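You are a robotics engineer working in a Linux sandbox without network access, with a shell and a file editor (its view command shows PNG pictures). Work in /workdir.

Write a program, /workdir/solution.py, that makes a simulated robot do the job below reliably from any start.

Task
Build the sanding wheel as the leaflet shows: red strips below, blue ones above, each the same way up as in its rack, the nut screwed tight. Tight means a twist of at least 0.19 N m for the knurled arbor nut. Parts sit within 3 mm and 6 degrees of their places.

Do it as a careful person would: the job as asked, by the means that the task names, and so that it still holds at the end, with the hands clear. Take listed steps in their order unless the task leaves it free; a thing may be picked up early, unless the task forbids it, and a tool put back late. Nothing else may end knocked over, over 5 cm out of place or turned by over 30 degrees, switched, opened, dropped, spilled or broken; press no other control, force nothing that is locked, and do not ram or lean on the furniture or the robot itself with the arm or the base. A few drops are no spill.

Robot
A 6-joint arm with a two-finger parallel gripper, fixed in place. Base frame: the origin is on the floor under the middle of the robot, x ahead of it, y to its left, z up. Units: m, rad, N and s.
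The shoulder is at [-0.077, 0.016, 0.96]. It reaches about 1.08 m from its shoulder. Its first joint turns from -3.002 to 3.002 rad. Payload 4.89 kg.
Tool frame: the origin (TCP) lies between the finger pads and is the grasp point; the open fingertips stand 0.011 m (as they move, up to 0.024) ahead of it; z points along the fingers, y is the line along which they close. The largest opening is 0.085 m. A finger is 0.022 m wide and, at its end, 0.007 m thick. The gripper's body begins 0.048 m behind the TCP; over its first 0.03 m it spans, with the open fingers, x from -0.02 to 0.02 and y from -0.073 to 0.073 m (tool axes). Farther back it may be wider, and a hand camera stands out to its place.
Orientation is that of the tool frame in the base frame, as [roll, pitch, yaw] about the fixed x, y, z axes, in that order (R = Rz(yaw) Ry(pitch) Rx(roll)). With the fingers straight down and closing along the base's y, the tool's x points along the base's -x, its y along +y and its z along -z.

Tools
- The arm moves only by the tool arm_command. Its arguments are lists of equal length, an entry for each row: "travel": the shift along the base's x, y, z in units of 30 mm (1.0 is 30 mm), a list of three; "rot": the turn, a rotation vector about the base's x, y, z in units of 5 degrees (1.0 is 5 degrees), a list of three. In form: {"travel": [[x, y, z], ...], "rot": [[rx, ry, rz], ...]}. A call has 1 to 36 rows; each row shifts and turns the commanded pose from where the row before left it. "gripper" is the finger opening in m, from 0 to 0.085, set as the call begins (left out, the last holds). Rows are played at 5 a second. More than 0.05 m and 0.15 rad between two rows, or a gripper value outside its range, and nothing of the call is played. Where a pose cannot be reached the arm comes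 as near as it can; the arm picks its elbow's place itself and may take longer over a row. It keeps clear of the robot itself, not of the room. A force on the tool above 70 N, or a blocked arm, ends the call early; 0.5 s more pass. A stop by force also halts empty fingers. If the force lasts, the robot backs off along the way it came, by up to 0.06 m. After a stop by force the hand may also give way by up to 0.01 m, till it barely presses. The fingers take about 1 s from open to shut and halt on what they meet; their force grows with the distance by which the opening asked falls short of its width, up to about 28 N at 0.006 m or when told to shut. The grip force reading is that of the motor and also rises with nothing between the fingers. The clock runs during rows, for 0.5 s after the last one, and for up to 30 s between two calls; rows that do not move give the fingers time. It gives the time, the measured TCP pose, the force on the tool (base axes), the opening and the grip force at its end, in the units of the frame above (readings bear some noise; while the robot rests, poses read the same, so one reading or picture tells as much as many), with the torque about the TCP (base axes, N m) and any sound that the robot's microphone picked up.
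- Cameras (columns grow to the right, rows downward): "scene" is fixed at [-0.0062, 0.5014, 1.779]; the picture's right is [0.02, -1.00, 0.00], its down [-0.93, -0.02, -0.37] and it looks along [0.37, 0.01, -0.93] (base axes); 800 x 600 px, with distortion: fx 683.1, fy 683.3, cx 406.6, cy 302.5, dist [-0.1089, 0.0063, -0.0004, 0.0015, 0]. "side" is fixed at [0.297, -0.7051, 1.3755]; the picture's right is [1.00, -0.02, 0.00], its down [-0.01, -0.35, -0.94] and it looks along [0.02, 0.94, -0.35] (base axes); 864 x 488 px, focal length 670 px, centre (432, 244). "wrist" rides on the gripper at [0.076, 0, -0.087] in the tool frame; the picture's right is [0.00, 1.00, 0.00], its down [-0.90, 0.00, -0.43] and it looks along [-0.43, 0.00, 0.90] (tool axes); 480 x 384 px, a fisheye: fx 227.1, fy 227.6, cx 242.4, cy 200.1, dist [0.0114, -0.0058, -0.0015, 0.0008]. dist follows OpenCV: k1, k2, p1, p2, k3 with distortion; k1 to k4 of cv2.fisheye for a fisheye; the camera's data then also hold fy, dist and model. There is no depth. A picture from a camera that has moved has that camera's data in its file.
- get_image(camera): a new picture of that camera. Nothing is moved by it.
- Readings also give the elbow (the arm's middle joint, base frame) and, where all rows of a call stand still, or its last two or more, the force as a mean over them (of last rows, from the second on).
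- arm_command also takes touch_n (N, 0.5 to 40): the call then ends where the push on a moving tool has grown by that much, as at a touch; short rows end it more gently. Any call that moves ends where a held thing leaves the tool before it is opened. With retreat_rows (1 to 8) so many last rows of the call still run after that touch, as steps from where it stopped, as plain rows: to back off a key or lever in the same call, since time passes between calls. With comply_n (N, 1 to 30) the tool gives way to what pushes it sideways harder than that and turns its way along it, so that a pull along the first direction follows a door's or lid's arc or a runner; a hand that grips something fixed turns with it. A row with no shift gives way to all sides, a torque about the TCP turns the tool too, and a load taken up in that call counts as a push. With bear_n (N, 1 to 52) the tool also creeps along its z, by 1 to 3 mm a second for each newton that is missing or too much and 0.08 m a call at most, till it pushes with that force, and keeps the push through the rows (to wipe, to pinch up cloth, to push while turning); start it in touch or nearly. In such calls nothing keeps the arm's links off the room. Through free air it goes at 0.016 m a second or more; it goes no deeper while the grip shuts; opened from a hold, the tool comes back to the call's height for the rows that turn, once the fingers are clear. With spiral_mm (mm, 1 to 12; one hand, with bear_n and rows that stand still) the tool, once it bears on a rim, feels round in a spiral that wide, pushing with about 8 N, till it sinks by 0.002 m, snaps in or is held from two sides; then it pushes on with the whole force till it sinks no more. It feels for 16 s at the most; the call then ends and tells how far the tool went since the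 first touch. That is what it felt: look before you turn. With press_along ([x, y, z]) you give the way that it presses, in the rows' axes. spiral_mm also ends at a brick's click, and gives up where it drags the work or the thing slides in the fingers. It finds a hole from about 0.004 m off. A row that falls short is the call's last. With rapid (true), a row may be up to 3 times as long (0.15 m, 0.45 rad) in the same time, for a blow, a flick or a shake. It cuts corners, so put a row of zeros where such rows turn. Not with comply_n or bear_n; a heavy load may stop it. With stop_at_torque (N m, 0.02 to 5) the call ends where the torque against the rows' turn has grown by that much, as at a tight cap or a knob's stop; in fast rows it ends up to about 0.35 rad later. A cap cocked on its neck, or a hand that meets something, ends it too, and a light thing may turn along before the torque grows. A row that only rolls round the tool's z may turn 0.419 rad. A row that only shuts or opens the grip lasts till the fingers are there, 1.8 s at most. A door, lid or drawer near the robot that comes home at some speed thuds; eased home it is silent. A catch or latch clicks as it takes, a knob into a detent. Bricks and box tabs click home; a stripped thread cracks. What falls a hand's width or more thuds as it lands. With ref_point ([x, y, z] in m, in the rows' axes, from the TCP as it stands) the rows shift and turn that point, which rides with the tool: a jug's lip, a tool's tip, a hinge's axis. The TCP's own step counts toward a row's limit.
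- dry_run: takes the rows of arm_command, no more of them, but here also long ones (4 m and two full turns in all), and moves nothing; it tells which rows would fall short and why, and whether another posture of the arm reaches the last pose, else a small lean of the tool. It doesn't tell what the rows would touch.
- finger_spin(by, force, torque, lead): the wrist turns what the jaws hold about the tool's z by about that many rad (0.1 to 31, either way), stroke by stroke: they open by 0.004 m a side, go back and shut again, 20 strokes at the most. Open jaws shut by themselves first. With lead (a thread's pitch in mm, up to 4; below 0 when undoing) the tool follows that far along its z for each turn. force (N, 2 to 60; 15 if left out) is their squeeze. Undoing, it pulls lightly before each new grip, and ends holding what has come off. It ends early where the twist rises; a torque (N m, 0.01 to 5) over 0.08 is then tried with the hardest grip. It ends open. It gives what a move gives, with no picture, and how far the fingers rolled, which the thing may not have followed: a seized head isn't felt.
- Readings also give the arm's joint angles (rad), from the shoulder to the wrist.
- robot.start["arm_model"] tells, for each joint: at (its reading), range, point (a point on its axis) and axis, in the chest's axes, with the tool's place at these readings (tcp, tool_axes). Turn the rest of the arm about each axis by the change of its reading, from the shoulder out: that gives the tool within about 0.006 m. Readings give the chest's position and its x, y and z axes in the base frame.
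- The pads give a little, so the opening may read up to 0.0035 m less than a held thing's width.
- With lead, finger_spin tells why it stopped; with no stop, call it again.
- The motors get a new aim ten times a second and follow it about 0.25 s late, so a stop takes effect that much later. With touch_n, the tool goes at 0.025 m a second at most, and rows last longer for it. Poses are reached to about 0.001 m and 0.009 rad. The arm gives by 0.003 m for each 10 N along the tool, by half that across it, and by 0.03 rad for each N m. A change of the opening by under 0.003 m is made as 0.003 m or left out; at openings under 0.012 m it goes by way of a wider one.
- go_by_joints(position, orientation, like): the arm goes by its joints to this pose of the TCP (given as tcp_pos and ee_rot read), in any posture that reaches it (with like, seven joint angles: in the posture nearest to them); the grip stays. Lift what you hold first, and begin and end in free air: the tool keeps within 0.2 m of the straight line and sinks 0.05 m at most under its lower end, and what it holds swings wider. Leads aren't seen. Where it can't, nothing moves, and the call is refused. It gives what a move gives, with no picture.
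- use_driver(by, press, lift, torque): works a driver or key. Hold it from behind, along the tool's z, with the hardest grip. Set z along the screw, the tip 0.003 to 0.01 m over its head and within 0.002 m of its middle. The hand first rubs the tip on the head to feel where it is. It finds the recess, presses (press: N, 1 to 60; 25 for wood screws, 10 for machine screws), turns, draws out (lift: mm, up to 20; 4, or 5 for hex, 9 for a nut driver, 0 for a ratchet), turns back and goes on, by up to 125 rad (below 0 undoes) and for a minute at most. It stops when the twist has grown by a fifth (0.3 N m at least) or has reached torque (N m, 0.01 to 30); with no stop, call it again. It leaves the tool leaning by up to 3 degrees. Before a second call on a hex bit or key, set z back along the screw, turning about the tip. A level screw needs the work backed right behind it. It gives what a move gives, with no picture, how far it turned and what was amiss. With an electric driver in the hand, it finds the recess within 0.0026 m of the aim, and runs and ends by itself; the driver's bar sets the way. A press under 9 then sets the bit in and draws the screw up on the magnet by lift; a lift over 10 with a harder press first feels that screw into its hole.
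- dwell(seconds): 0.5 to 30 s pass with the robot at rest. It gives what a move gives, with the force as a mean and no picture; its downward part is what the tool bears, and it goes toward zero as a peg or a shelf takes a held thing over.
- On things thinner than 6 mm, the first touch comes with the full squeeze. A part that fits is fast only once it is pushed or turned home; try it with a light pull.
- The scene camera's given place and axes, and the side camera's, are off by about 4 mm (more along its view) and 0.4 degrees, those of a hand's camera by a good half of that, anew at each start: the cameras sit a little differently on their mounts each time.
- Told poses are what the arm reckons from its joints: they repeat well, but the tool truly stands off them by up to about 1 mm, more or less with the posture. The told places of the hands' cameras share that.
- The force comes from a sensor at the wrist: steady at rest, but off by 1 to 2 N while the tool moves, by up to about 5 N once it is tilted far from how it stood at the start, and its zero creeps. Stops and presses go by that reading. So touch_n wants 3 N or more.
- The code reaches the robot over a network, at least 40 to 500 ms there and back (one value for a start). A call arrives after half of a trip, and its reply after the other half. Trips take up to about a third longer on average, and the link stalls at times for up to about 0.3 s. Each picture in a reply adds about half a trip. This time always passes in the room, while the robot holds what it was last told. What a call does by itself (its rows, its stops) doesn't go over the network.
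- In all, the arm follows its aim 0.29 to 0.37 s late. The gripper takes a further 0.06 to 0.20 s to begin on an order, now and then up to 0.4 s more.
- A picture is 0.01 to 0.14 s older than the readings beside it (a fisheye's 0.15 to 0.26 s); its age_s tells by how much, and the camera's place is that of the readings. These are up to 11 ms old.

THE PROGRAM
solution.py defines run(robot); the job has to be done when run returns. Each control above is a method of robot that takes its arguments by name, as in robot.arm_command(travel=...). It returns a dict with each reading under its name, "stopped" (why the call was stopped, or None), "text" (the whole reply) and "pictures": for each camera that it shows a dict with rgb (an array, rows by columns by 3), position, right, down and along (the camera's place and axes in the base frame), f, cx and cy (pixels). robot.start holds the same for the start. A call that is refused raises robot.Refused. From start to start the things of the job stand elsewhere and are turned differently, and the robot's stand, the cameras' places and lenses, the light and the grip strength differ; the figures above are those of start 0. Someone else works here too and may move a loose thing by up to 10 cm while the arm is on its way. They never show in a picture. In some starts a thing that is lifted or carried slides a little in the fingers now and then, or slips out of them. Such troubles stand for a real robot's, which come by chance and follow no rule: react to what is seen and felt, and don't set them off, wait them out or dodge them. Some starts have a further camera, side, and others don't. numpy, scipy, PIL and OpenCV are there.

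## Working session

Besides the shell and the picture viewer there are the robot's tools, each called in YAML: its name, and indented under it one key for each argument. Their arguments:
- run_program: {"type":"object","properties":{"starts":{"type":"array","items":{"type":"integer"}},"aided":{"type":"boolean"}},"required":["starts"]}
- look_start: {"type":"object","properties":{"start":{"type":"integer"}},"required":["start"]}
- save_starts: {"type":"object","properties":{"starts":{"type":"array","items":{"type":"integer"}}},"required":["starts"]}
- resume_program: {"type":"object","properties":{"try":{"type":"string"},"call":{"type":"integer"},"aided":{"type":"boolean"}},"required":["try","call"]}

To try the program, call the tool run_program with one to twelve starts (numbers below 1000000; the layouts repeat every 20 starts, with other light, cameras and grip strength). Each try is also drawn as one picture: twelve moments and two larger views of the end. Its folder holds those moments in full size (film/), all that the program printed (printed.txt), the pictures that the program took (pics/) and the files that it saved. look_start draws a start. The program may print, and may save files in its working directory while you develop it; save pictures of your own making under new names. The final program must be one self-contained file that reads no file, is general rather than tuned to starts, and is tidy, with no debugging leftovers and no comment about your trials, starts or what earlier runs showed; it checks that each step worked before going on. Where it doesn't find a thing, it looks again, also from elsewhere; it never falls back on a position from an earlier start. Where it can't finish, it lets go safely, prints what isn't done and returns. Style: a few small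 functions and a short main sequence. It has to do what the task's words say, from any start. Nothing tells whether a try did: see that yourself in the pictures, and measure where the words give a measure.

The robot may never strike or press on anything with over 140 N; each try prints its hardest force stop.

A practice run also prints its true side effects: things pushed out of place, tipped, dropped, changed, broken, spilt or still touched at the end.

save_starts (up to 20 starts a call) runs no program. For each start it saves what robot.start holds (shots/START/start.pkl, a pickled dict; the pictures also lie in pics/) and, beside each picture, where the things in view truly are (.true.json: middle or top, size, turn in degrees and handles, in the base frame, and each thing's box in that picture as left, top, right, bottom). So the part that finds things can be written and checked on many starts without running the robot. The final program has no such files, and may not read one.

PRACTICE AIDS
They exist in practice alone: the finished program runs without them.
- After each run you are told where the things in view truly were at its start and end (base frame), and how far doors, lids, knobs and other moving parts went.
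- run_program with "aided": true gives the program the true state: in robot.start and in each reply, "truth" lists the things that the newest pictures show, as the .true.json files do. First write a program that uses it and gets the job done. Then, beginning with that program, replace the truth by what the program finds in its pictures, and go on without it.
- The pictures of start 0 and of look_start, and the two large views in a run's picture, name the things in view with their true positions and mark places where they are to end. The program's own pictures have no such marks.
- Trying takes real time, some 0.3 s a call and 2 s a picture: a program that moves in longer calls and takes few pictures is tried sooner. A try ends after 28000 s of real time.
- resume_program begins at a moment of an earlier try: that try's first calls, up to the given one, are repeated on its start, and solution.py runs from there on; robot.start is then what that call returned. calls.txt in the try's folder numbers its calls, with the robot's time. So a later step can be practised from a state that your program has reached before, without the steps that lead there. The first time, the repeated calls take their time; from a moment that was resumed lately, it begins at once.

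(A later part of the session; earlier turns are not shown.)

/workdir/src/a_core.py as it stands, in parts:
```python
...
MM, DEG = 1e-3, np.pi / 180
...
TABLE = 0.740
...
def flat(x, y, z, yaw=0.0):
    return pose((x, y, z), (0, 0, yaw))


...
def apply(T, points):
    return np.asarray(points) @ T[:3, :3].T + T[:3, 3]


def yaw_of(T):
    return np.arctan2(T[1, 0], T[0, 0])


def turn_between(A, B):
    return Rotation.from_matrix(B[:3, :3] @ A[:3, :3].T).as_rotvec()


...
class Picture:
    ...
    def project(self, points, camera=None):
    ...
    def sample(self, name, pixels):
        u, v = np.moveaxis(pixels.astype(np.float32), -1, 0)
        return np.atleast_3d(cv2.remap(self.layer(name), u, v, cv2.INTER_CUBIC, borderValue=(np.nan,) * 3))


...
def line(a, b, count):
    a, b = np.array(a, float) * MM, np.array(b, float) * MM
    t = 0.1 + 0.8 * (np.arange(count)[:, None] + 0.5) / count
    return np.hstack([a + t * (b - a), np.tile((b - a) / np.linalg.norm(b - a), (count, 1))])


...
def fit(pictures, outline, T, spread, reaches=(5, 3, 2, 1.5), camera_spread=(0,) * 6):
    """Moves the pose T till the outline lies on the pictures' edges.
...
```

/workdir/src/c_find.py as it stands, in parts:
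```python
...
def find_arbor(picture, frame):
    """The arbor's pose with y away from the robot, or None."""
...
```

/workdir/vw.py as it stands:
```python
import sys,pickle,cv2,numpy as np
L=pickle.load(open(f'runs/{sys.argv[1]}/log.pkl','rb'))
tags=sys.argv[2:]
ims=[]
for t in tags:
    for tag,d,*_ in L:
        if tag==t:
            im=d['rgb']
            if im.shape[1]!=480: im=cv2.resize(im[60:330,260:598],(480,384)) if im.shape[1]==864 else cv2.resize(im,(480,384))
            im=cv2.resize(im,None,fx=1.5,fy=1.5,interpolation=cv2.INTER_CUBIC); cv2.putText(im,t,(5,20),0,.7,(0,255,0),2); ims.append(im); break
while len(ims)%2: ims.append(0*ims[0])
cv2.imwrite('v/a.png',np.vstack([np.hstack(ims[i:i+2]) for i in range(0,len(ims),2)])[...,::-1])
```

View /workdir/v/a.png

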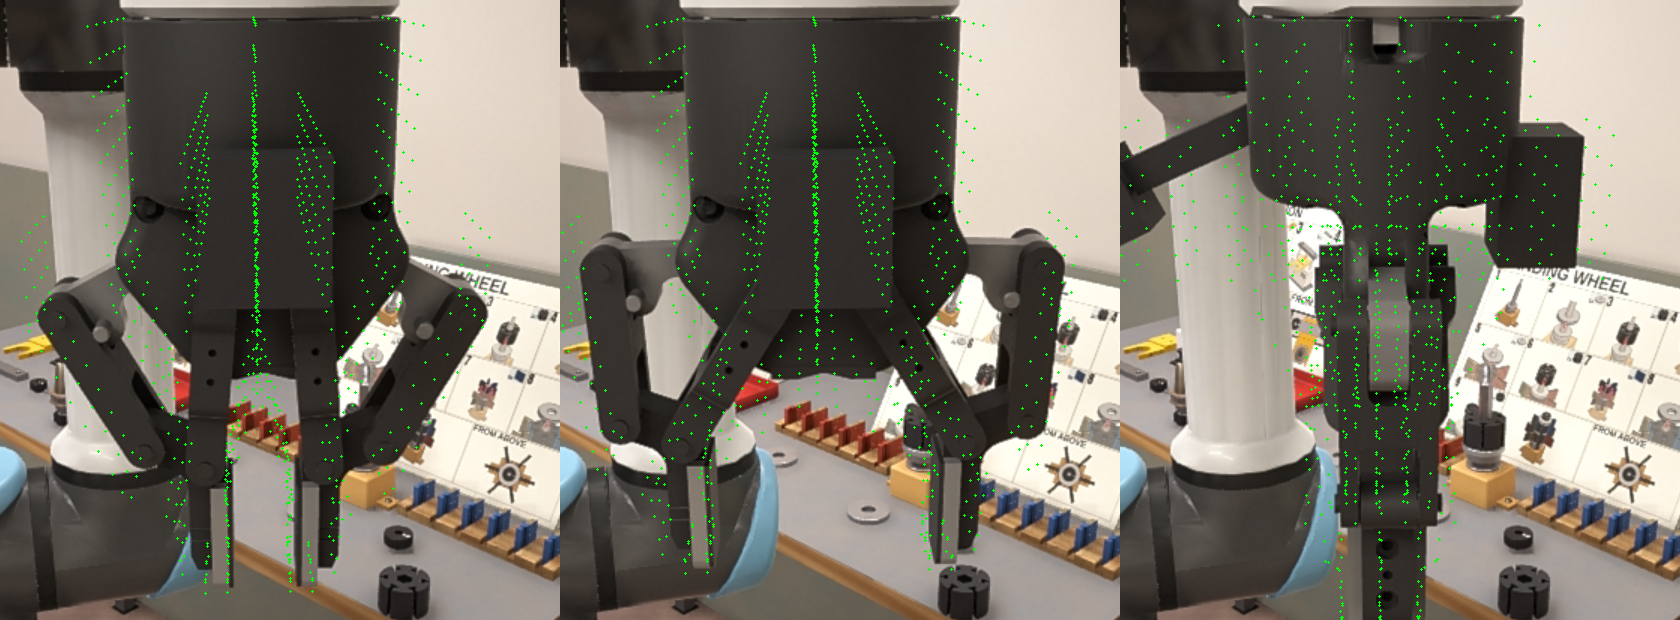

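run_program:
  starts: [0,1,2,3,4,5,6,7,8,9]
  aided: true

```text
start 0: the program ran to its end; ended at 34 s after 20 calls; force stops 0; side effects: none; picture: runs/013_start0/film.png
truly, at the start (base frame, m): flange disc middle [0.249, 0.616, 0.744], turned 27.0 degrees; flange disc middle [0.318, 0.532, 0.744], turned 100.0 degrees; flange disc middle [0.37, 0.449, 0.744], turned -15.0 degrees; slotted hub middle [0.112, 0.631, 0.758], turned -23.0 degrees; long sanding strip middle [0.276, 0.728, 0.763], turned 45.0 degrees; long sanding strip middle [0.303, 0.702, 0.763], turned 45.0 degrees; long sanding strip middle [0.33, 0.675, 0.763], turned 45.0 degrees; long sanding strip middle [0.356, 0.648, 0.763], turned 45.0 degrees; long sanding strip middle [0.383, 0.621, 0.763], turned 45.0 degrees; long sanding strip middle [0.41, 0.594, 0.763], turned 45.0 degrees; slotted hub middle [0.462, 0.24, 0.758], turned -13.0 degrees; short sanding strip middle [0.521, 0.459, 0.763], turned 43.0 degrees; short sanding strip middle [0.547, 0.431, 0.763], turned 43.0 degrees; short sanding strip middle [0.573, 0.404, 0.763], turned 43.0 degrees; short sanding strip middle [0.599, 0.376, 0.763], turned 43.0 degrees; short sanding strip middle [0.625, 0.349, 0.763], turned 43.0 degrees
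truly, at the end (base frame, m): flange disc middle [0.249, 0.616, 0.744], turned 27.0 degrees; flange disc middle [0.318, 0.532, 0.744], turned 100.0 degrees; flange disc middle [0.37, 0.449, 0.744], turned -15.0 degrees; slotted hub middle [0.112, 0.631, 0.758], turned -23.0 degrees; long sanding strip middle [0.276, 0.728, 0.763], turned 45.0 degrees; long sanding strip middle [0.303, 0.702, 0.763], turned 45.0 degrees; long sanding strip middle [0.33, 0.675, 0.763], turned 45.0 degrees; long sanding strip middle [0.356, 0.648, 0.763], turned 45.0 degrees; long sanding strip middle [0.383, 0.621, 0.763], turned 45.0 degrees; long sanding strip middle [0.41, 0.594, 0.763], turned 45.0 degrees; slotted hub middle [0.462, 0.24, 0.758], turned -13.0 degrees; short sanding strip middle [0.521, 0.459, 0.763], turned 43.0 degrees; short sanding strip middle [0.547, 0.431, 0.763], turned 43.0 degrees; short sanding strip middle [0.573, 0.404, 0.763], turned 43.0 degrees; short sanding strip middle [0.599, 0.376, 0.763], turned 43.0 degrees; short sanding strip middle [0.625, 0.349, 0.763], turned 43.0 degrees

start 1: the program ran to its end; ended at 37 s after 20 calls; force stops 0; side effects: none; picture: runs/013_start1/film.png
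truly, at the start (base frame, m): flange disc middle [0.41, 0.545, 0.744], turned 164.0 degrees; flange disc middle [0.417, 0.797, 0.744], turned 123.0 degrees; flange disc middle [0.599, 0.347, 0.744], turned -142.0 degrees; slotted hub middle [0.448, 0.378, 0.758], turned 66.0 degrees; long sanding strip middle [0.393, 0.692, 0.763], turned 45.0 degrees; long sanding strip middle [0.419, 0.665, 0.763], turned 45.0 degrees; long sanding strip middle [0.446, 0.638, 0.763], turned 45.0 degrees; long sanding strip middle [0.473, 0.611, 0.763], turned 45.0 degrees; long sanding strip middle [0.5, 0.584, 0.763], turned 45.0 degrees; long sanding strip middle [0.526, 0.557, 0.763], turned 45.0 degrees; slotted hub middle [0.642, 0.186, 0.758], turned -160.0 degrees; short sanding strip middle [0.642, 0.452, 0.763], turned 43.0 degrees; short sanding strip middle [0.668, 0.425, 0.763], turned 43.0 degrees; short sanding strip middle [0.694, 0.397, 0.763], turned 43.0 degrees; short sanding strip middle [0.72, 0.369, 0.763], turned 43.0 degrees; short sanding strip middle [0.746, 0.341, 0.763], turned 43.0 degrees
truly, at the end (base frame, m): flange disc middle [0.41, 0.545, 0.744], turned 164.0 degrees; flange disc middle [0.417, 0.797, 0.744], turned 123.0 degrees; flange disc middle [0.599, 0.347, 0.744], turned -142.0 degrees; slotted hub middle [0.448, 0.378, 0.758], turned 66.0 degrees; long sanding strip middle [0.393, 0.692, 0.763], turned 45.0 degrees; long sanding strip middle [0.419, 0.665, 0.763], turned 45.0 degrees; long sanding strip middle [0.446, 0.638, 0.763], turned 45.0 degrees; long sanding strip middle [0.473, 0.611, 0.763], turned 45.0 degrees; long sanding strip middle [0.5, 0.584, 0.763], turned 45.0 degrees; long sanding strip middle [0.526, 0.557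, 0.763], turned 45.0 degrees; slotted hub middle [0.642, 0.186, 0.758], turned -160.0 degrees; short sanding strip middle [0.642, 0.452, 0.763], turned 43.0 degrees; short sanding strip middle [0.668, 0.425, 0.763], turned 43.0 degrees; short sanding strip middle [0.694, 0.397, 0.763], turned 43.0 degrees; short sanding strip middle [0.72, 0.369, 0.763], turned 43.0 degrees; short sanding strip middle [0.746, 0.341, 0.763], turned 43.0 degrees

start 2: the program ran to its end; ended at 35 s after 20 calls; force stops 0; side effects: none; picture: runs/013_start2/film.png
truly, at the start (base frame, m): flange disc middle [0.281, 0.607, 0.744], turned 13.0 degrees; flange disc middle [0.487, 0.4, 0.744], turned -20.0 degrees; flange disc middle [0.645, 0.294, 0.744], turned 35.0 degrees; slotted hub middle [0.383, 0.441, 0.758], turned 132.0 degrees; long sanding strip middle [0.347, 0.728, 0.763], turned 45.0 degrees; long sanding strip middle [0.373, 0.702, 0.763], turned 45.0 degrees; long sanding strip middle [0.4, 0.675, 0.763], turned 45.0 degrees; long sanding strip middle [0.427, 0.648, 0.763], turned 45.0 degrees; long sanding strip middle [0.454, 0.621, 0.763], turned 45.0 degrees; long sanding strip middle [0.481, 0.594, 0.763], turned 45.0 degrees; slotted hub middle [0.407, 0.538, 0.758], turned -41.0 degrees; short sanding strip middle [0.598, 0.468, 0.763], turned 44.0 degrees; short sanding strip middle [0.625, 0.44, 0.763], turned 44.0 degrees; short sanding strip middle [0.651, 0.413, 0.763], turned 44.0 degrees; short sanding strip middle [0.677, 0.385, 0.763], turned 44.0 degrees; short sanding strip middle [0.703, 0.358, 0.763], turned 44.0 degrees
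truly, at the end (base frame, m): flange disc middle [0.281, 0.607, 0.744], turned 13.0 degrees; flange disc middle [0.487, 0.4, 0.744], turned -20.0 degrees; flange disc middle [0.645, 0.294, 0.744], turned 35.0 degrees; slotted hub middle [0.383, 0.441, 0.758], turned 132.0 degrees; long sanding strip middle [0.347, 0.728, 0.763], turned 45.0 degrees; long sanding strip middle [0.373, 0.702, 0.763], turned 45.0 degrees; long sanding strip middle [0.4, 0.675, 0.763], turned 45.0 degrees; long sanding strip middle [0.427, 0.648, 0.763], turned 45.0 degrees; long sanding strip middle [0.454, 0.621, 0.763], turned 45.0 degrees; long sanding strip middle [0.481, 0.594, 0.763], turned 45.0 degrees; slotted hub middle [0.407, 0.538, 0.758], turned -41.0 degrees; short sanding strip middle [0.598, 0.468, 0.763], turned 44.0 degrees; short sanding strip middle [0.625, 0.44, 0.763], turned 44.0 degrees; short sanding strip middle [0.651, 0.413, 0.763], turned 44.0 degrees; short sanding strip middle [0.677, 0.385, 0.763], turned 44.0 degrees; short sanding strip middle [0.703, 0.358, 0.763], turned 44.0 degrees

start 3: the program ran to its end; ended at 33 s after 20 calls; force stops 0; side effects: none; picture: runs/013_start3/film.png
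truly, at the start (base frame, m): flange disc middle [0.279, 0.443, 0.744], turned 18.0 degrees; flange disc middle [0.187, 0.63, 0.744], turned 1.0 degrees; flange disc middle [0.525, 0.246, 0.744], turned 128.0 degrees; slotted hub middle [0.446, 0.371, 0.758], turned -14.0 degrees; long sanding strip middle [0.316, 0.697, 0.763], turned 45.0 degrees; long sanding strip middle [0.343, 0.671, 0.763], turned 45.0 degrees; long sanding strip middle [0.37, 0.644, 0.763], turned 45.0 degrees; long sanding strip middle [0.397, 0.617, 0.763], turned 45.0 degrees; long sanding strip middle [0.424, 0.591, 0.763], turned 45.0 degrees; long sanding strip middle [0.451, 0.564, 0.763], turned 45.0 degrees; slotted hub middle [0.38, 0.499, 0.758], turned 99.0 degrees; short sanding strip middle [0.564, 0.426, 0.763], turned 52.0 degrees; short sanding strip middle [0.594, 0.403, 0.763], turned 52.0 degrees; short sanding strip middle [0.624, 0.38, 0.763], turned 52.0 degrees; short sanding strip middle [0.654, 0.356, 0.763], turned 52.0 degrees; short sanding strip middle [0.684, 0.333, 0.763], turned 52.0 degrees
truly, at the end (base frame, m): flange disc middle [0.279, 0.443, 0.744], turned 18.0 degrees; flange disc middle [0.187, 0.63, 0.744], turned 1.0 degrees; flange disc middle [0.525, 0.246, 0.744], turned 128.0 degrees; slotted hub middle [0.446, 0.371, 0.758], turned -14.0 degrees; long sanding strip middle [0.316, 0.697, 0.763], turned 45.0 degrees; long sanding strip middle [0.343, 0.671, 0.763], turned 45.0 degrees; long sanding strip middle [0.37, 0.644, 0.763], turned 45.0 degrees; long sanding strip middle [0.397, 0.617, 0.763], turned 45.0 degrees; long sanding strip middle [0.424, 0.591, 0.763], turned 45.0 degrees; long sanding strip middle [0.451, 0.564, 0.763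], turned 45.0 degrees; slotted hub middle [0.38, 0.499, 0.758], turned 99.0 degrees; short sanding strip middle [0.564, 0.426, 0.763], turned 52.0 degrees; short sanding strip middle [0.594, 0.403, 0.763], turned 52.0 degrees; short sanding strip middle [0.624, 0.38, 0.763], turned 52.0 degrees; short sanding strip middle [0.654, 0.356, 0.763], turned 52.0 degrees; short sanding strip middle [0.684, 0.333, 0.763], turned 52.0 degrees

start 4: the program ran to its end; ended at 39 s after 20 calls; force stops 0; side effects: none; picture: runs/013_start4/film.png
truly, at the start (base frame, m): flange disc middle [0.188, 0.578, 0.744], turned 87.0 degrees; flange disc middle [0.321, 0.434, 0.744], turned 123.0 degrees; flange disc middle [0.613, 0.207, 0.744], turned 116.0 degrees; slotted hub middle [0.529, 0.137, 0.758], turned 45.0 degrees; long sanding strip middle [0.236, 0.679, 0.763], turned 48.0 degrees; long sanding strip middle [0.264, 0.654, 0.763], turned 48.0 degrees; long sanding strip middle [0.293, 0.628, 0.763], turned 48.0 degrees; long sanding strip middle [0.321, 0.603, 0.763], turned 48.0 degrees; long sanding strip middle [0.349, 0.577, 0.763], turned 48.0 degrees; long sanding strip middle [0.377, 0.552, 0.763], turned 48.0 degrees; slotted hub middle [0.444, 0.314, 0.758], turned 168.0 degrees; short sanding strip middle [0.538, 0.396, 0.763], turned 45.0 degrees; short sanding strip middle [0.564, 0.369, 0.763], turned 45.0 degrees; short sanding strip middle [0.591, 0.342, 0.763], turned 45.0 degrees; short sanding strip middle [0.618, 0.316, 0.763], turned 45.0 degrees; short sanding strip middle [0.645, 0.289, 0.763], turned 45.0 degrees
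truly, at the end (base frame, m): flange disc middle [0.188, 0.578, 0.744], turned 87.0 degrees; flange disc middle [0.321, 0.434, 0.744], turned 123.0 degrees; flange disc middle [0.613, 0.207, 0.744], turned 116.0 degrees; slotted hub middle [0.529, 0.137, 0.758], turned 45.0 degrees; long sanding strip middle [0.236, 0.679, 0.763], turned 48.0 degrees; long sanding strip middle [0.264, 0.654, 0.763], turned 48.0 degrees; long sanding strip middle [0.293, 0.628, 0.763], turned 48.0 degrees; long sanding strip middle [0.321, 0.603, 0.763], turned 48.0 degrees; long sanding strip middle [0.349, 0.577, 0.763], turned 48.0 degrees; long sanding strip middle [0.377, 0.552, 0.763], turned 48.0 degrees; slotted hub middle [0.444, 0.314, 0.758], turned 168.0 degrees; short sanding strip middle [0.538, 0.396, 0.763], turned 45.0 degrees; short sanding strip middle [0.564, 0.369, 0.763], turned 45.0 degrees; short sanding strip middle [0.591, 0.342, 0.763], turned 45.0 degrees; short sanding strip middle [0.618, 0.316, 0.763], turned 45.0 degrees; short sanding strip middle [0.645, 0.289, 0.763], turned 45.0 degrees

start 5: the program ran to its end; ended at 31 s after 20 calls; force stops 0; side effects: none; picture: runs/013_start5/film.png
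truly, at the start (base frame, m): flange disc middle [0.226, 0.34, 0.744], turned 146.0 degrees; flange disc middle [0.327, 0.376, 0.744], turned -56.0 degrees; flange disc middle [0.396, 0.325, 0.744], turned 134.0 degrees; slotted hub middle [0.375, 0.229, 0.758], turned 99.0 degrees; long sanding strip middle [0.263, 0.587, 0.763], turned 48.0 degrees; long sanding strip middle [0.291, 0.561, 0.763], turned 48.0 degrees; long sanding strip middle [0.319, 0.536, 0.763], turned 48.0 degrees; long sanding strip middle [0.348, 0.511, 0.763], turned 48.0 degrees; long sanding strip middle [0.376, 0.485, 0.763], turned 48.0 degrees; long sanding strip middle [0.404, 0.46, 0.763], turned 48.0 degrees; slotted hub middle [0.462, 0.191, 0.758], turned 141.0 degrees; short sanding strip middle [0.536, 0.31, 0.763], turned 33.0 degrees; short sanding strip middle [0.557, 0.279, 0.763], turned 33.0 degrees; short sanding strip middle [0.578, 0.247, 0.763], turned 33.0 degrees; short sanding strip middle [0.599, 0.215, 0.763], turned 33.0 degrees; short sanding strip middle [0.62, 0.183, 0.763], turned 33.0 degrees
truly, at the end (base frame, m): flange disc middle [0.226, 0.34, 0.744], turned 146.0 degrees; flange disc middle [0.327, 0.376, 0.744], turned -56.0 degrees; flange disc middle [0.396, 0.325, 0.744], turned 134.0 degrees; slotted hub middle [0.375, 0.229, 0.758], turned 99.0 degrees; long sanding strip middle [0.263, 0.587, 0.763], turned 48.0 degrees; long sanding strip middle [0.291, 0.561, 0.763], turned 48.0 degrees; long sanding strip middle [0.319, 0.536, 0.763], turned 48.0 degrees; long sanding strip middle [0.348, 0.511, 0.763], turned 48.0 degrees; long sanding strip middle [0.376, 0.485, 0.763], turned 48.0 degrees; long sanding strip middle [0.404, 0.46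, 0.763], turned 48.0 degrees; slotted hub middle [0.462, 0.191, 0.758], turned 141.0 degrees; short sanding strip middle [0.536, 0.31, 0.763], turned 33.0 degrees; short sanding strip middle [0.557, 0.279, 0.763], turned 33.0 degrees; short sanding strip middle [0.578, 0.247, 0.763], turned 33.0 degrees; short sanding strip middle [0.599, 0.215, 0.763], turned 33.0 degrees; short sanding strip middle [0.62, 0.183, 0.763], turned 33.0 degrees

start 6: the program ran to its end; ended at 34 s after 20 calls; force stops 0; side effects: none; picture: runs/013_start6/film.png
truly, at the start (base frame, m): flange disc middle [0.209, 0.439, 0.744], turned 53.0 degrees; flange disc middle [0.166, 0.54, 0.744], turned -38.0 degrees; flange disc middle [0.569, 0.124, 0.744], turned 175.0 degrees; slotted hub middle [0.407, 0.351, 0.758], turned -149.0 degrees; long sanding strip middle [0.254, 0.596, 0.763], turned 53.0 degrees; long sanding strip middle [0.284, 0.573, 0.763], turned 53.0 degrees; long sanding strip middle [0.314, 0.55, 0.763], turned 53.0 degrees; long sanding strip middle [0.345, 0.527, 0.763], turned 53.0 degrees; long sanding strip middle [0.375, 0.505, 0.763], turned 53.0 degrees; long sanding strip middle [0.405, 0.482, 0.763], turned 53.0 degrees; slotted hub middle [0.305, 0.409, 0.758], turned -115.0 degrees; short sanding strip middle [0.542, 0.344, 0.763], turned 32.0 degrees; short sanding strip middle [0.562, 0.311, 0.763], turned 32.0 degrees; short sanding strip middle [0.583, 0.279, 0.763], turned 32.0 degrees; short sanding strip middle [0.603, 0.247, 0.763], turned 32.0 degrees; short sanding strip middle [0.623, 0.215, 0.763], turned 32.0 degrees
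truly, at the end (base frame, m): flange disc middle [0.209, 0.439, 0.744], turned 53.0 degrees; flange disc middle [0.166, 0.54, 0.744], turned -38.0 degrees; flange disc middle [0.569, 0.124, 0.744], turned 175.0 degrees; slotted hub middle [0.407, 0.351, 0.758], turned -149.0 degrees; long sanding strip middle [0.254, 0.596, 0.763], turned 53.0 degrees; long sanding strip middle [0.284, 0.573, 0.763], turned 53.0 degrees; long sanding strip middle [0.314, 0.55, 0.763], turned 53.0 degrees; long sanding strip middle [0.345, 0.527, 0.763], turned 53.0 degrees; long sanding strip middle [0.375, 0.505, 0.763], turned 53.0 degrees; long sanding strip middle [0.405, 0.482, 0.763], turned 53.0 degrees; slotted hub middle [0.305, 0.409, 0.758], turned -115.0 degrees; short sanding strip middle [0.542, 0.344, 0.763], turned 32.0 degrees; short sanding strip middle [0.562, 0.311, 0.763], turned 32.0 degrees; short sanding strip middle [0.583, 0.279, 0.763], turned 32.0 degrees; short sanding strip middle [0.603, 0.247, 0.763], turned 32.0 degrees; short sanding strip middle [0.623, 0.215, 0.763], turned 32.0 degrees

start 7: the program ran to its end; ended at 33 s after 20 calls; force stops 0; side effects: none; picture: runs/013_start7/film.png
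truly, at the start (base frame, m): flange disc middle [0.154, 0.584, 0.744], turned 46.0 degrees; flange disc middle [0.28, 0.395, 0.744], turned 39.0 degrees; flange disc middle [0.481, 0.483, 0.744], turned -118.0 degrees; slotted hub middle [0.212, 0.458, 0.758], turned 42.0 degrees; long sanding strip middle [0.251, 0.678, 0.763], turned 46.0 degrees; long sanding strip middle [0.278, 0.651, 0.763], turned 46.0 degrees; long sanding strip middle [0.306, 0.625, 0.763], turned 46.0 degrees; long sanding strip middle [0.333, 0.598, 0.763], turned 46.0 degrees; long sanding strip middle [0.36, 0.571, 0.763], turned 46.0 degrees; long sanding strip middle [0.387, 0.545, 0.763], turned 46.0 degrees; slotted hub middle [0.476, 0.232, 0.758], turned -53.0 degrees; short sanding strip middle [0.5, 0.347, 0.763], turned 54.0 degrees; short sanding strip middle [0.531, 0.325, 0.763], turned 54.0 degrees; short sanding strip middle [0.561, 0.303, 0.763], turned 54.0 degrees; short sanding strip middle [0.592, 0.281, 0.763], turned 54.0 degrees; short sanding strip middle [0.623, 0.259, 0.763], turned 54.0 degrees
truly, at the end (base frame, m): flange disc middle [0.154, 0.584, 0.744], turned 46.0 degrees; flange disc middle [0.28, 0.395, 0.744], turned 39.0 degrees; flange disc middle [0.481, 0.483, 0.744], turned -118.0 degrees; slotted hub middle [0.212, 0.458, 0.758], turned 42.0 degrees; long sanding strip middle [0.251, 0.678, 0.763], turned 46.0 degrees; long sanding strip middle [0.278, 0.651, 0.763], turned 46.0 degrees; long sanding strip middle [0.306, 0.625, 0.763], turned 46.0 degrees; long sanding strip middle [0.333, 0.598, 0.763], turned 46.0 degrees; long sanding strip middle [0.36, 0.571, 0.763], turned 46.0 degrees; long sanding strip middle [0.387, 0.545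, 0.763], turned 46.0 degrees; slotted hub middle [0.476, 0.232, 0.758], turned -53.0 degrees; short sanding strip middle [0.5, 0.347, 0.763], turned 54.0 degrees; short sanding strip middle [0.531, 0.325, 0.763], turned 54.0 degrees; short sanding strip middle [0.561, 0.303, 0.763], turned 54.0 degrees; short sanding strip middle [0.592, 0.281, 0.763], turned 54.0 degrees; short sanding strip middle [0.623, 0.259, 0.763], turned 54.0 degrees

start 8: the program ran to its end; ended at 34 s after 20 calls; force stops 0; side effects: none; picture: runs/013_start8/film.png
truly, at the start (base frame, m): flange disc middle [0.314, 0.719, 0.744], turned 145.0 degrees; flange disc middle [0.493, 0.429, 0.744], turned 119.0 degrees; flange disc middle [0.601, 0.293, 0.744], turned 3.0 degrees; slotted hub middle [0.263, 0.636, 0.758], turned -96.0 degrees; long sanding strip middle [0.341, 0.811, 0.763], turned 46.0 degrees; long sanding strip middle [0.368, 0.784, 0.763], turned 46.0 degrees; long sanding strip middle [0.395, 0.758, 0.763], turned 46.0 degrees; long sanding strip middle [0.423, 0.731, 0.763], turned 46.0 degrees; long sanding strip middle [0.45, 0.705, 0.763], turned 46.0 degrees; long sanding strip middle [0.477, 0.679, 0.763], turned 46.0 degrees; slotted hub middle [0.39, 0.531, 0.758], turned 3.0 degrees; short sanding strip middle [0.569, 0.497, 0.763], turned 47.0 degrees; short sanding strip middle [0.596, 0.471, 0.763], turned 47.0 degrees; short sanding strip middle [0.624, 0.445, 0.763], turned 47.0 degrees; short sanding strip middle [0.652, 0.418, 0.763], turned 47.0 degrees; short sanding strip middle [0.679, 0.392, 0.763], turned 47.0 degrees
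truly, at the end (base frame, m): flange disc middle [0.314, 0.719, 0.744], turned 145.0 degrees; flange disc middle [0.493, 0.429, 0.744], turned 119.0 degrees; flange disc middle [0.601, 0.293, 0.744], turned 3.0 degrees; slotted hub middle [0.263, 0.636, 0.758], turned -96.0 degrees; long sanding strip middle [0.341, 0.811, 0.763], turned 46.0 degrees; long sanding strip middle [0.368, 0.784, 0.763], turned 46.0 degrees; long sanding strip middle [0.395, 0.758, 0.763], turned 46.0 degrees; long sanding strip middle [0.423, 0.731, 0.763], turned 46.0 degrees; long sanding strip middle [0.45, 0.705, 0.763], turned 46.0 degrees; long sanding strip middle [0.477, 0.679, 0.763], turned 46.0 degrees; slotted hub middle [0.39, 0.531, 0.758], turned 3.0 degrees; short sanding strip middle [0.569, 0.497, 0.763], turned 47.0 degrees; short sanding strip middle [0.596, 0.471, 0.763], turned 47.0 degrees; short sanding strip middle [0.624, 0.445, 0.763], turned 47.0 degrees; short sanding strip middle [0.652, 0.418, 0.763], turned 47.0 degrees; short sanding strip middle [0.679, 0.392, 0.763], turned 47.0 degrees

start 9: the program ran to its end; ended at 42 s after 20 calls; force stops 0; side effects: none; picture: runs/013_start9/film.png
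truly, at the start (base frame, m): flange disc middle [0.266, 0.619, 0.744], turned 110.0 degrees; flange disc middle [0.534, 0.341, 0.744], turned -174.0 degrees; flange disc middle [0.588, 0.252, 0.744], turned 73.0 degrees; slotted hub middle [0.362, 0.545, 0.758], turned -62.0 degrees; long sanding strip middle [0.322, 0.737, 0.763], turned 51.0 degrees; long sanding strip middle [0.351, 0.713, 0.763], turned 51.0 degrees; long sanding strip middle [0.381, 0.689, 0.763], turned 51.0 degrees; long sanding strip middle [0.41, 0.665, 0.763], turned 51.0 degrees; long sanding strip middle [0.44, 0.641, 0.763], turned 51.0 degrees; long sanding strip middle [0.469, 0.617, 0.763], turned 51.0 degrees; slotted hub middle [0.246, 0.509, 0.758], turned 104.0 degrees; short sanding strip middle [0.583, 0.439, 0.763], turned 41.0 degrees; short sanding strip middle [0.608, 0.41, 0.763], turned 41.0 degrees; short sanding strip middle [0.633, 0.381, 0.763], turned 41.0 degrees; short sanding strip middle [0.658, 0.352, 0.763], turned 41.0 degrees; short sanding strip middle [0.682, 0.324, 0.763], turned 41.0 degrees
truly, at the end (base frame, m): flange disc middle [0.266, 0.619, 0.744], turned 110.0 degrees; flange disc middle [0.534, 0.341, 0.744], turned -174.0 degrees; flange disc middle [0.588, 0.252, 0.744], turned 73.0 degrees; slotted hub middle [0.362, 0.545, 0.758], turned -62.0 degrees; long sanding strip middle [0.322, 0.737, 0.763], turned 51.0 degrees; long sanding strip middle [0.351, 0.713, 0.763], turned 51.0 degrees; long sanding strip middle [0.381, 0.689, 0.763], turned 51.0 degrees; long sanding strip middle [0.41, 0.665, 0.763], turned 51.0 degrees; long sanding strip middle [0.44, 0.641, 0.763], turned 51.0 degrees; long sanding strip middle [0.469,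 0.617, 0.763], turned 51.0 degrees; slotted hub middle [0.246, 0.509, 0.758], turned 104.0 degrees; short sanding strip middle [0.583, 0.439, 0.763], turned 41.0 degrees; short sanding strip middle [0.608, 0.41, 0.763], turned 41.0 degrees; short sanding strip middle [0.633, 0.381, 0.763], turned 41.0 degrees; short sanding strip middle [0.658, 0.352, 0.763], turned 41.0 degrees; short sanding strip middle [0.682, 0.324, 0.763], turned 41.0 degrees
```

```bash
cd /workdir && grep -h FAIL runs/013_start*/printed.txt | cut -c1-150; python3 vw.py 013_start5 over-0.2 over0 over0.2 arb30_0.28
```

```text
(no output)
```

View /workdir/v/a.png

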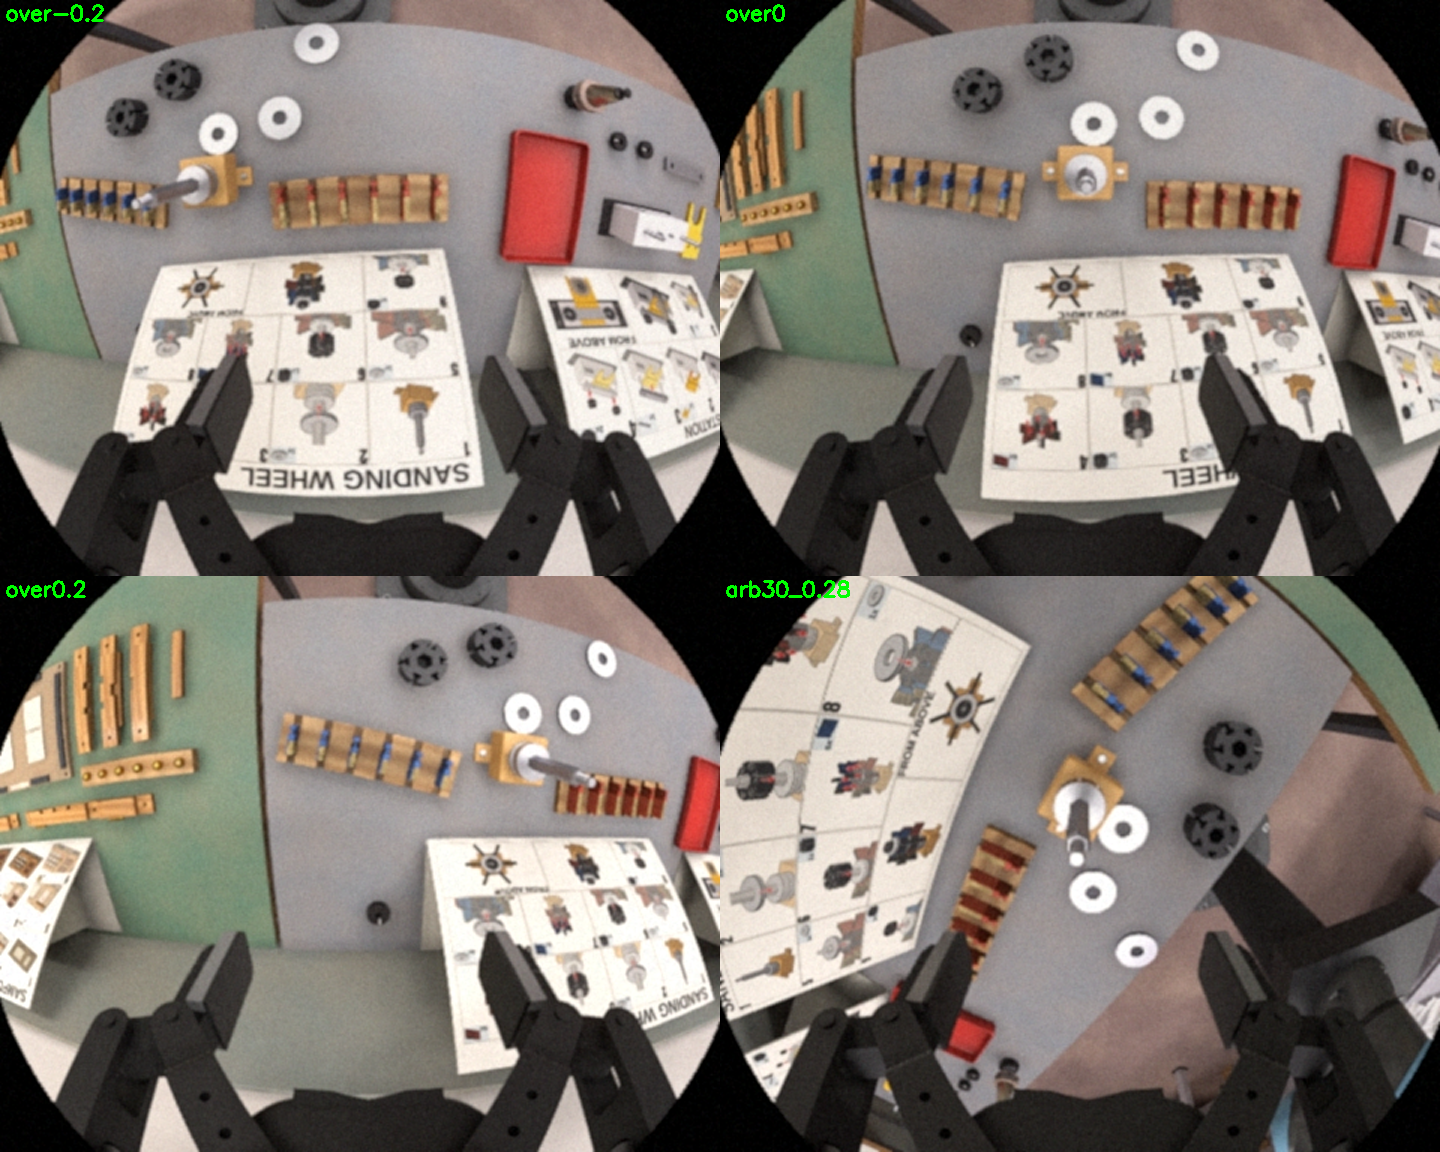

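```bash
cd /workdir && cat > t10.py <<'EOF'
exec(open('src/a_core.py').read()+open('src/c_find.py').read())
import pickle,time
out={}; tiles=[]
for i in range(10):
    L=pickle.load(open(f'runs/013_start{i}/log.pkl','rb'))
    p=Picture(L[0][1]); c=p.camera[:3,3]+p.camera[:3,2]*(TABLE-p.camera[2,3])/p.camera[2,2]
    A0,q=find_arbor(p,flat(*c,np.arctan2(c[1],c[0])-np.pi/2))
    A1,q1=find_arbor(Picture(L[1][1]),A0)
    V=[Picture(d) for t,d,*_ in L if t.startswith('arb')]; t0=time.time()
    A,q,c=fit(V,arbor_outline,A1,(5,5,0,0,0,3),(8,5,3,2,1.5,1.5),(2,2,3,.3,.3,.3))
    print(i,np.round((A0-A)[:2,3]/MM,1),np.round((A1-A)[:2,3]/MM,1),round(q1,2),round(q,2),np.round(c[:3,3]/MM,1),np.round(turn_between(np.eye(4),c)/DEG,2),round(yaw_of(A)/DEG,2),round(time.time()-t0,1))
    out[i]=(A,c,[d for t,d,*_ in L if t.startswith('over')],L[0][1])
    if i in(1,5,3,7):
        ims=[]
        x,y=np.meshgrid(np.arange(-.5,.4,.002),np.arange(.4,-.26,-.002)); P=apply(A,np.stack([x,y,0*x],-1))
        for d,lo,hi in zip(out[i][2],(-.1,-1,.1),(.1,-.1,1)):
            p=Picture(d,c); ims.append(np.nan_to_num(p.sample('rgb',p.project(P)))*((x>=lo)&(x<hi))[...,None])
        im=sum(ims).clip(0,255).astype(np.uint8).copy()
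        for k in range(0,330,25): cv2.line(im,(440,k),(450,k),(0,255,0))
        tiles.append(im)
pickle.dump(out,open('over.pkl','wb'))
cv2.imwrite('v/a.png',np.vstack([np.hstack(tiles[:2]),np.hstack(tiles[2:])])[...,::-1])
EOF
python3 t10.py
```

```text
0 [ 8.  -3.8] [ 1.2 -2.7] 0.88 0.93 [ 1.6  0.4 -4.7] [-0.42  0.12  0.05] -45.09 0.1
1 [4.4 1.5] [-1.1 -3. ] 0.83 0.94 [ 0.5  2.4 -1.8] [-0.18  0.13  0.05] -45.09 0.1
2 [-2.3 -8.3] [-3.4 -3.3] 0.9 0.93 [-0.7  0.5  5.7] [-0.38  0.02  0.04] -45.01 0.1
3 [ 2.4 -8.2] [-2.3 -2.4] 0.83 0.85 [-1.4 -0.2  6. ] [-0.1   0.19  0.14] -45.1 0.1
4 [-3.5 11.4] [-2.  -0.7] 0.9 0.93 [-2.   0.2  0.5] [-0.19  0.18  0.12] -45.13 0.1
5 [-1.5 -5.2] [-0.6 -1.8] 0.84 0.89 [-0.7 -1.3  1.9] [-0.24  0.21  0.11] -45.21 0.1
6 [-3.3  3.3] [-2.2 -2.2] 0.82 0.94 [-0.9  0.9  1.1] [-0.33  0.15  0.09] -45.01 0.1
7 [1.5 5.8] [0.9 1.9] 0.91 0.94 [-1.1 -1.1 -0.8] [0.08 0.05 0.02] -45.26 0.1
8 [-2.6  0.5] [-2.2 -2.3] 0.9 0.92 [-0.5  1.8  2.5] [-0.06  0.1   0.07] -45.27 0.1
9 [2.3 5.2] [ 0.8 -1. ] 0.79 0.92 [-1.6 -0.6 -3.4] [-0.34  0.32  0.22] -44.79 0.1
```

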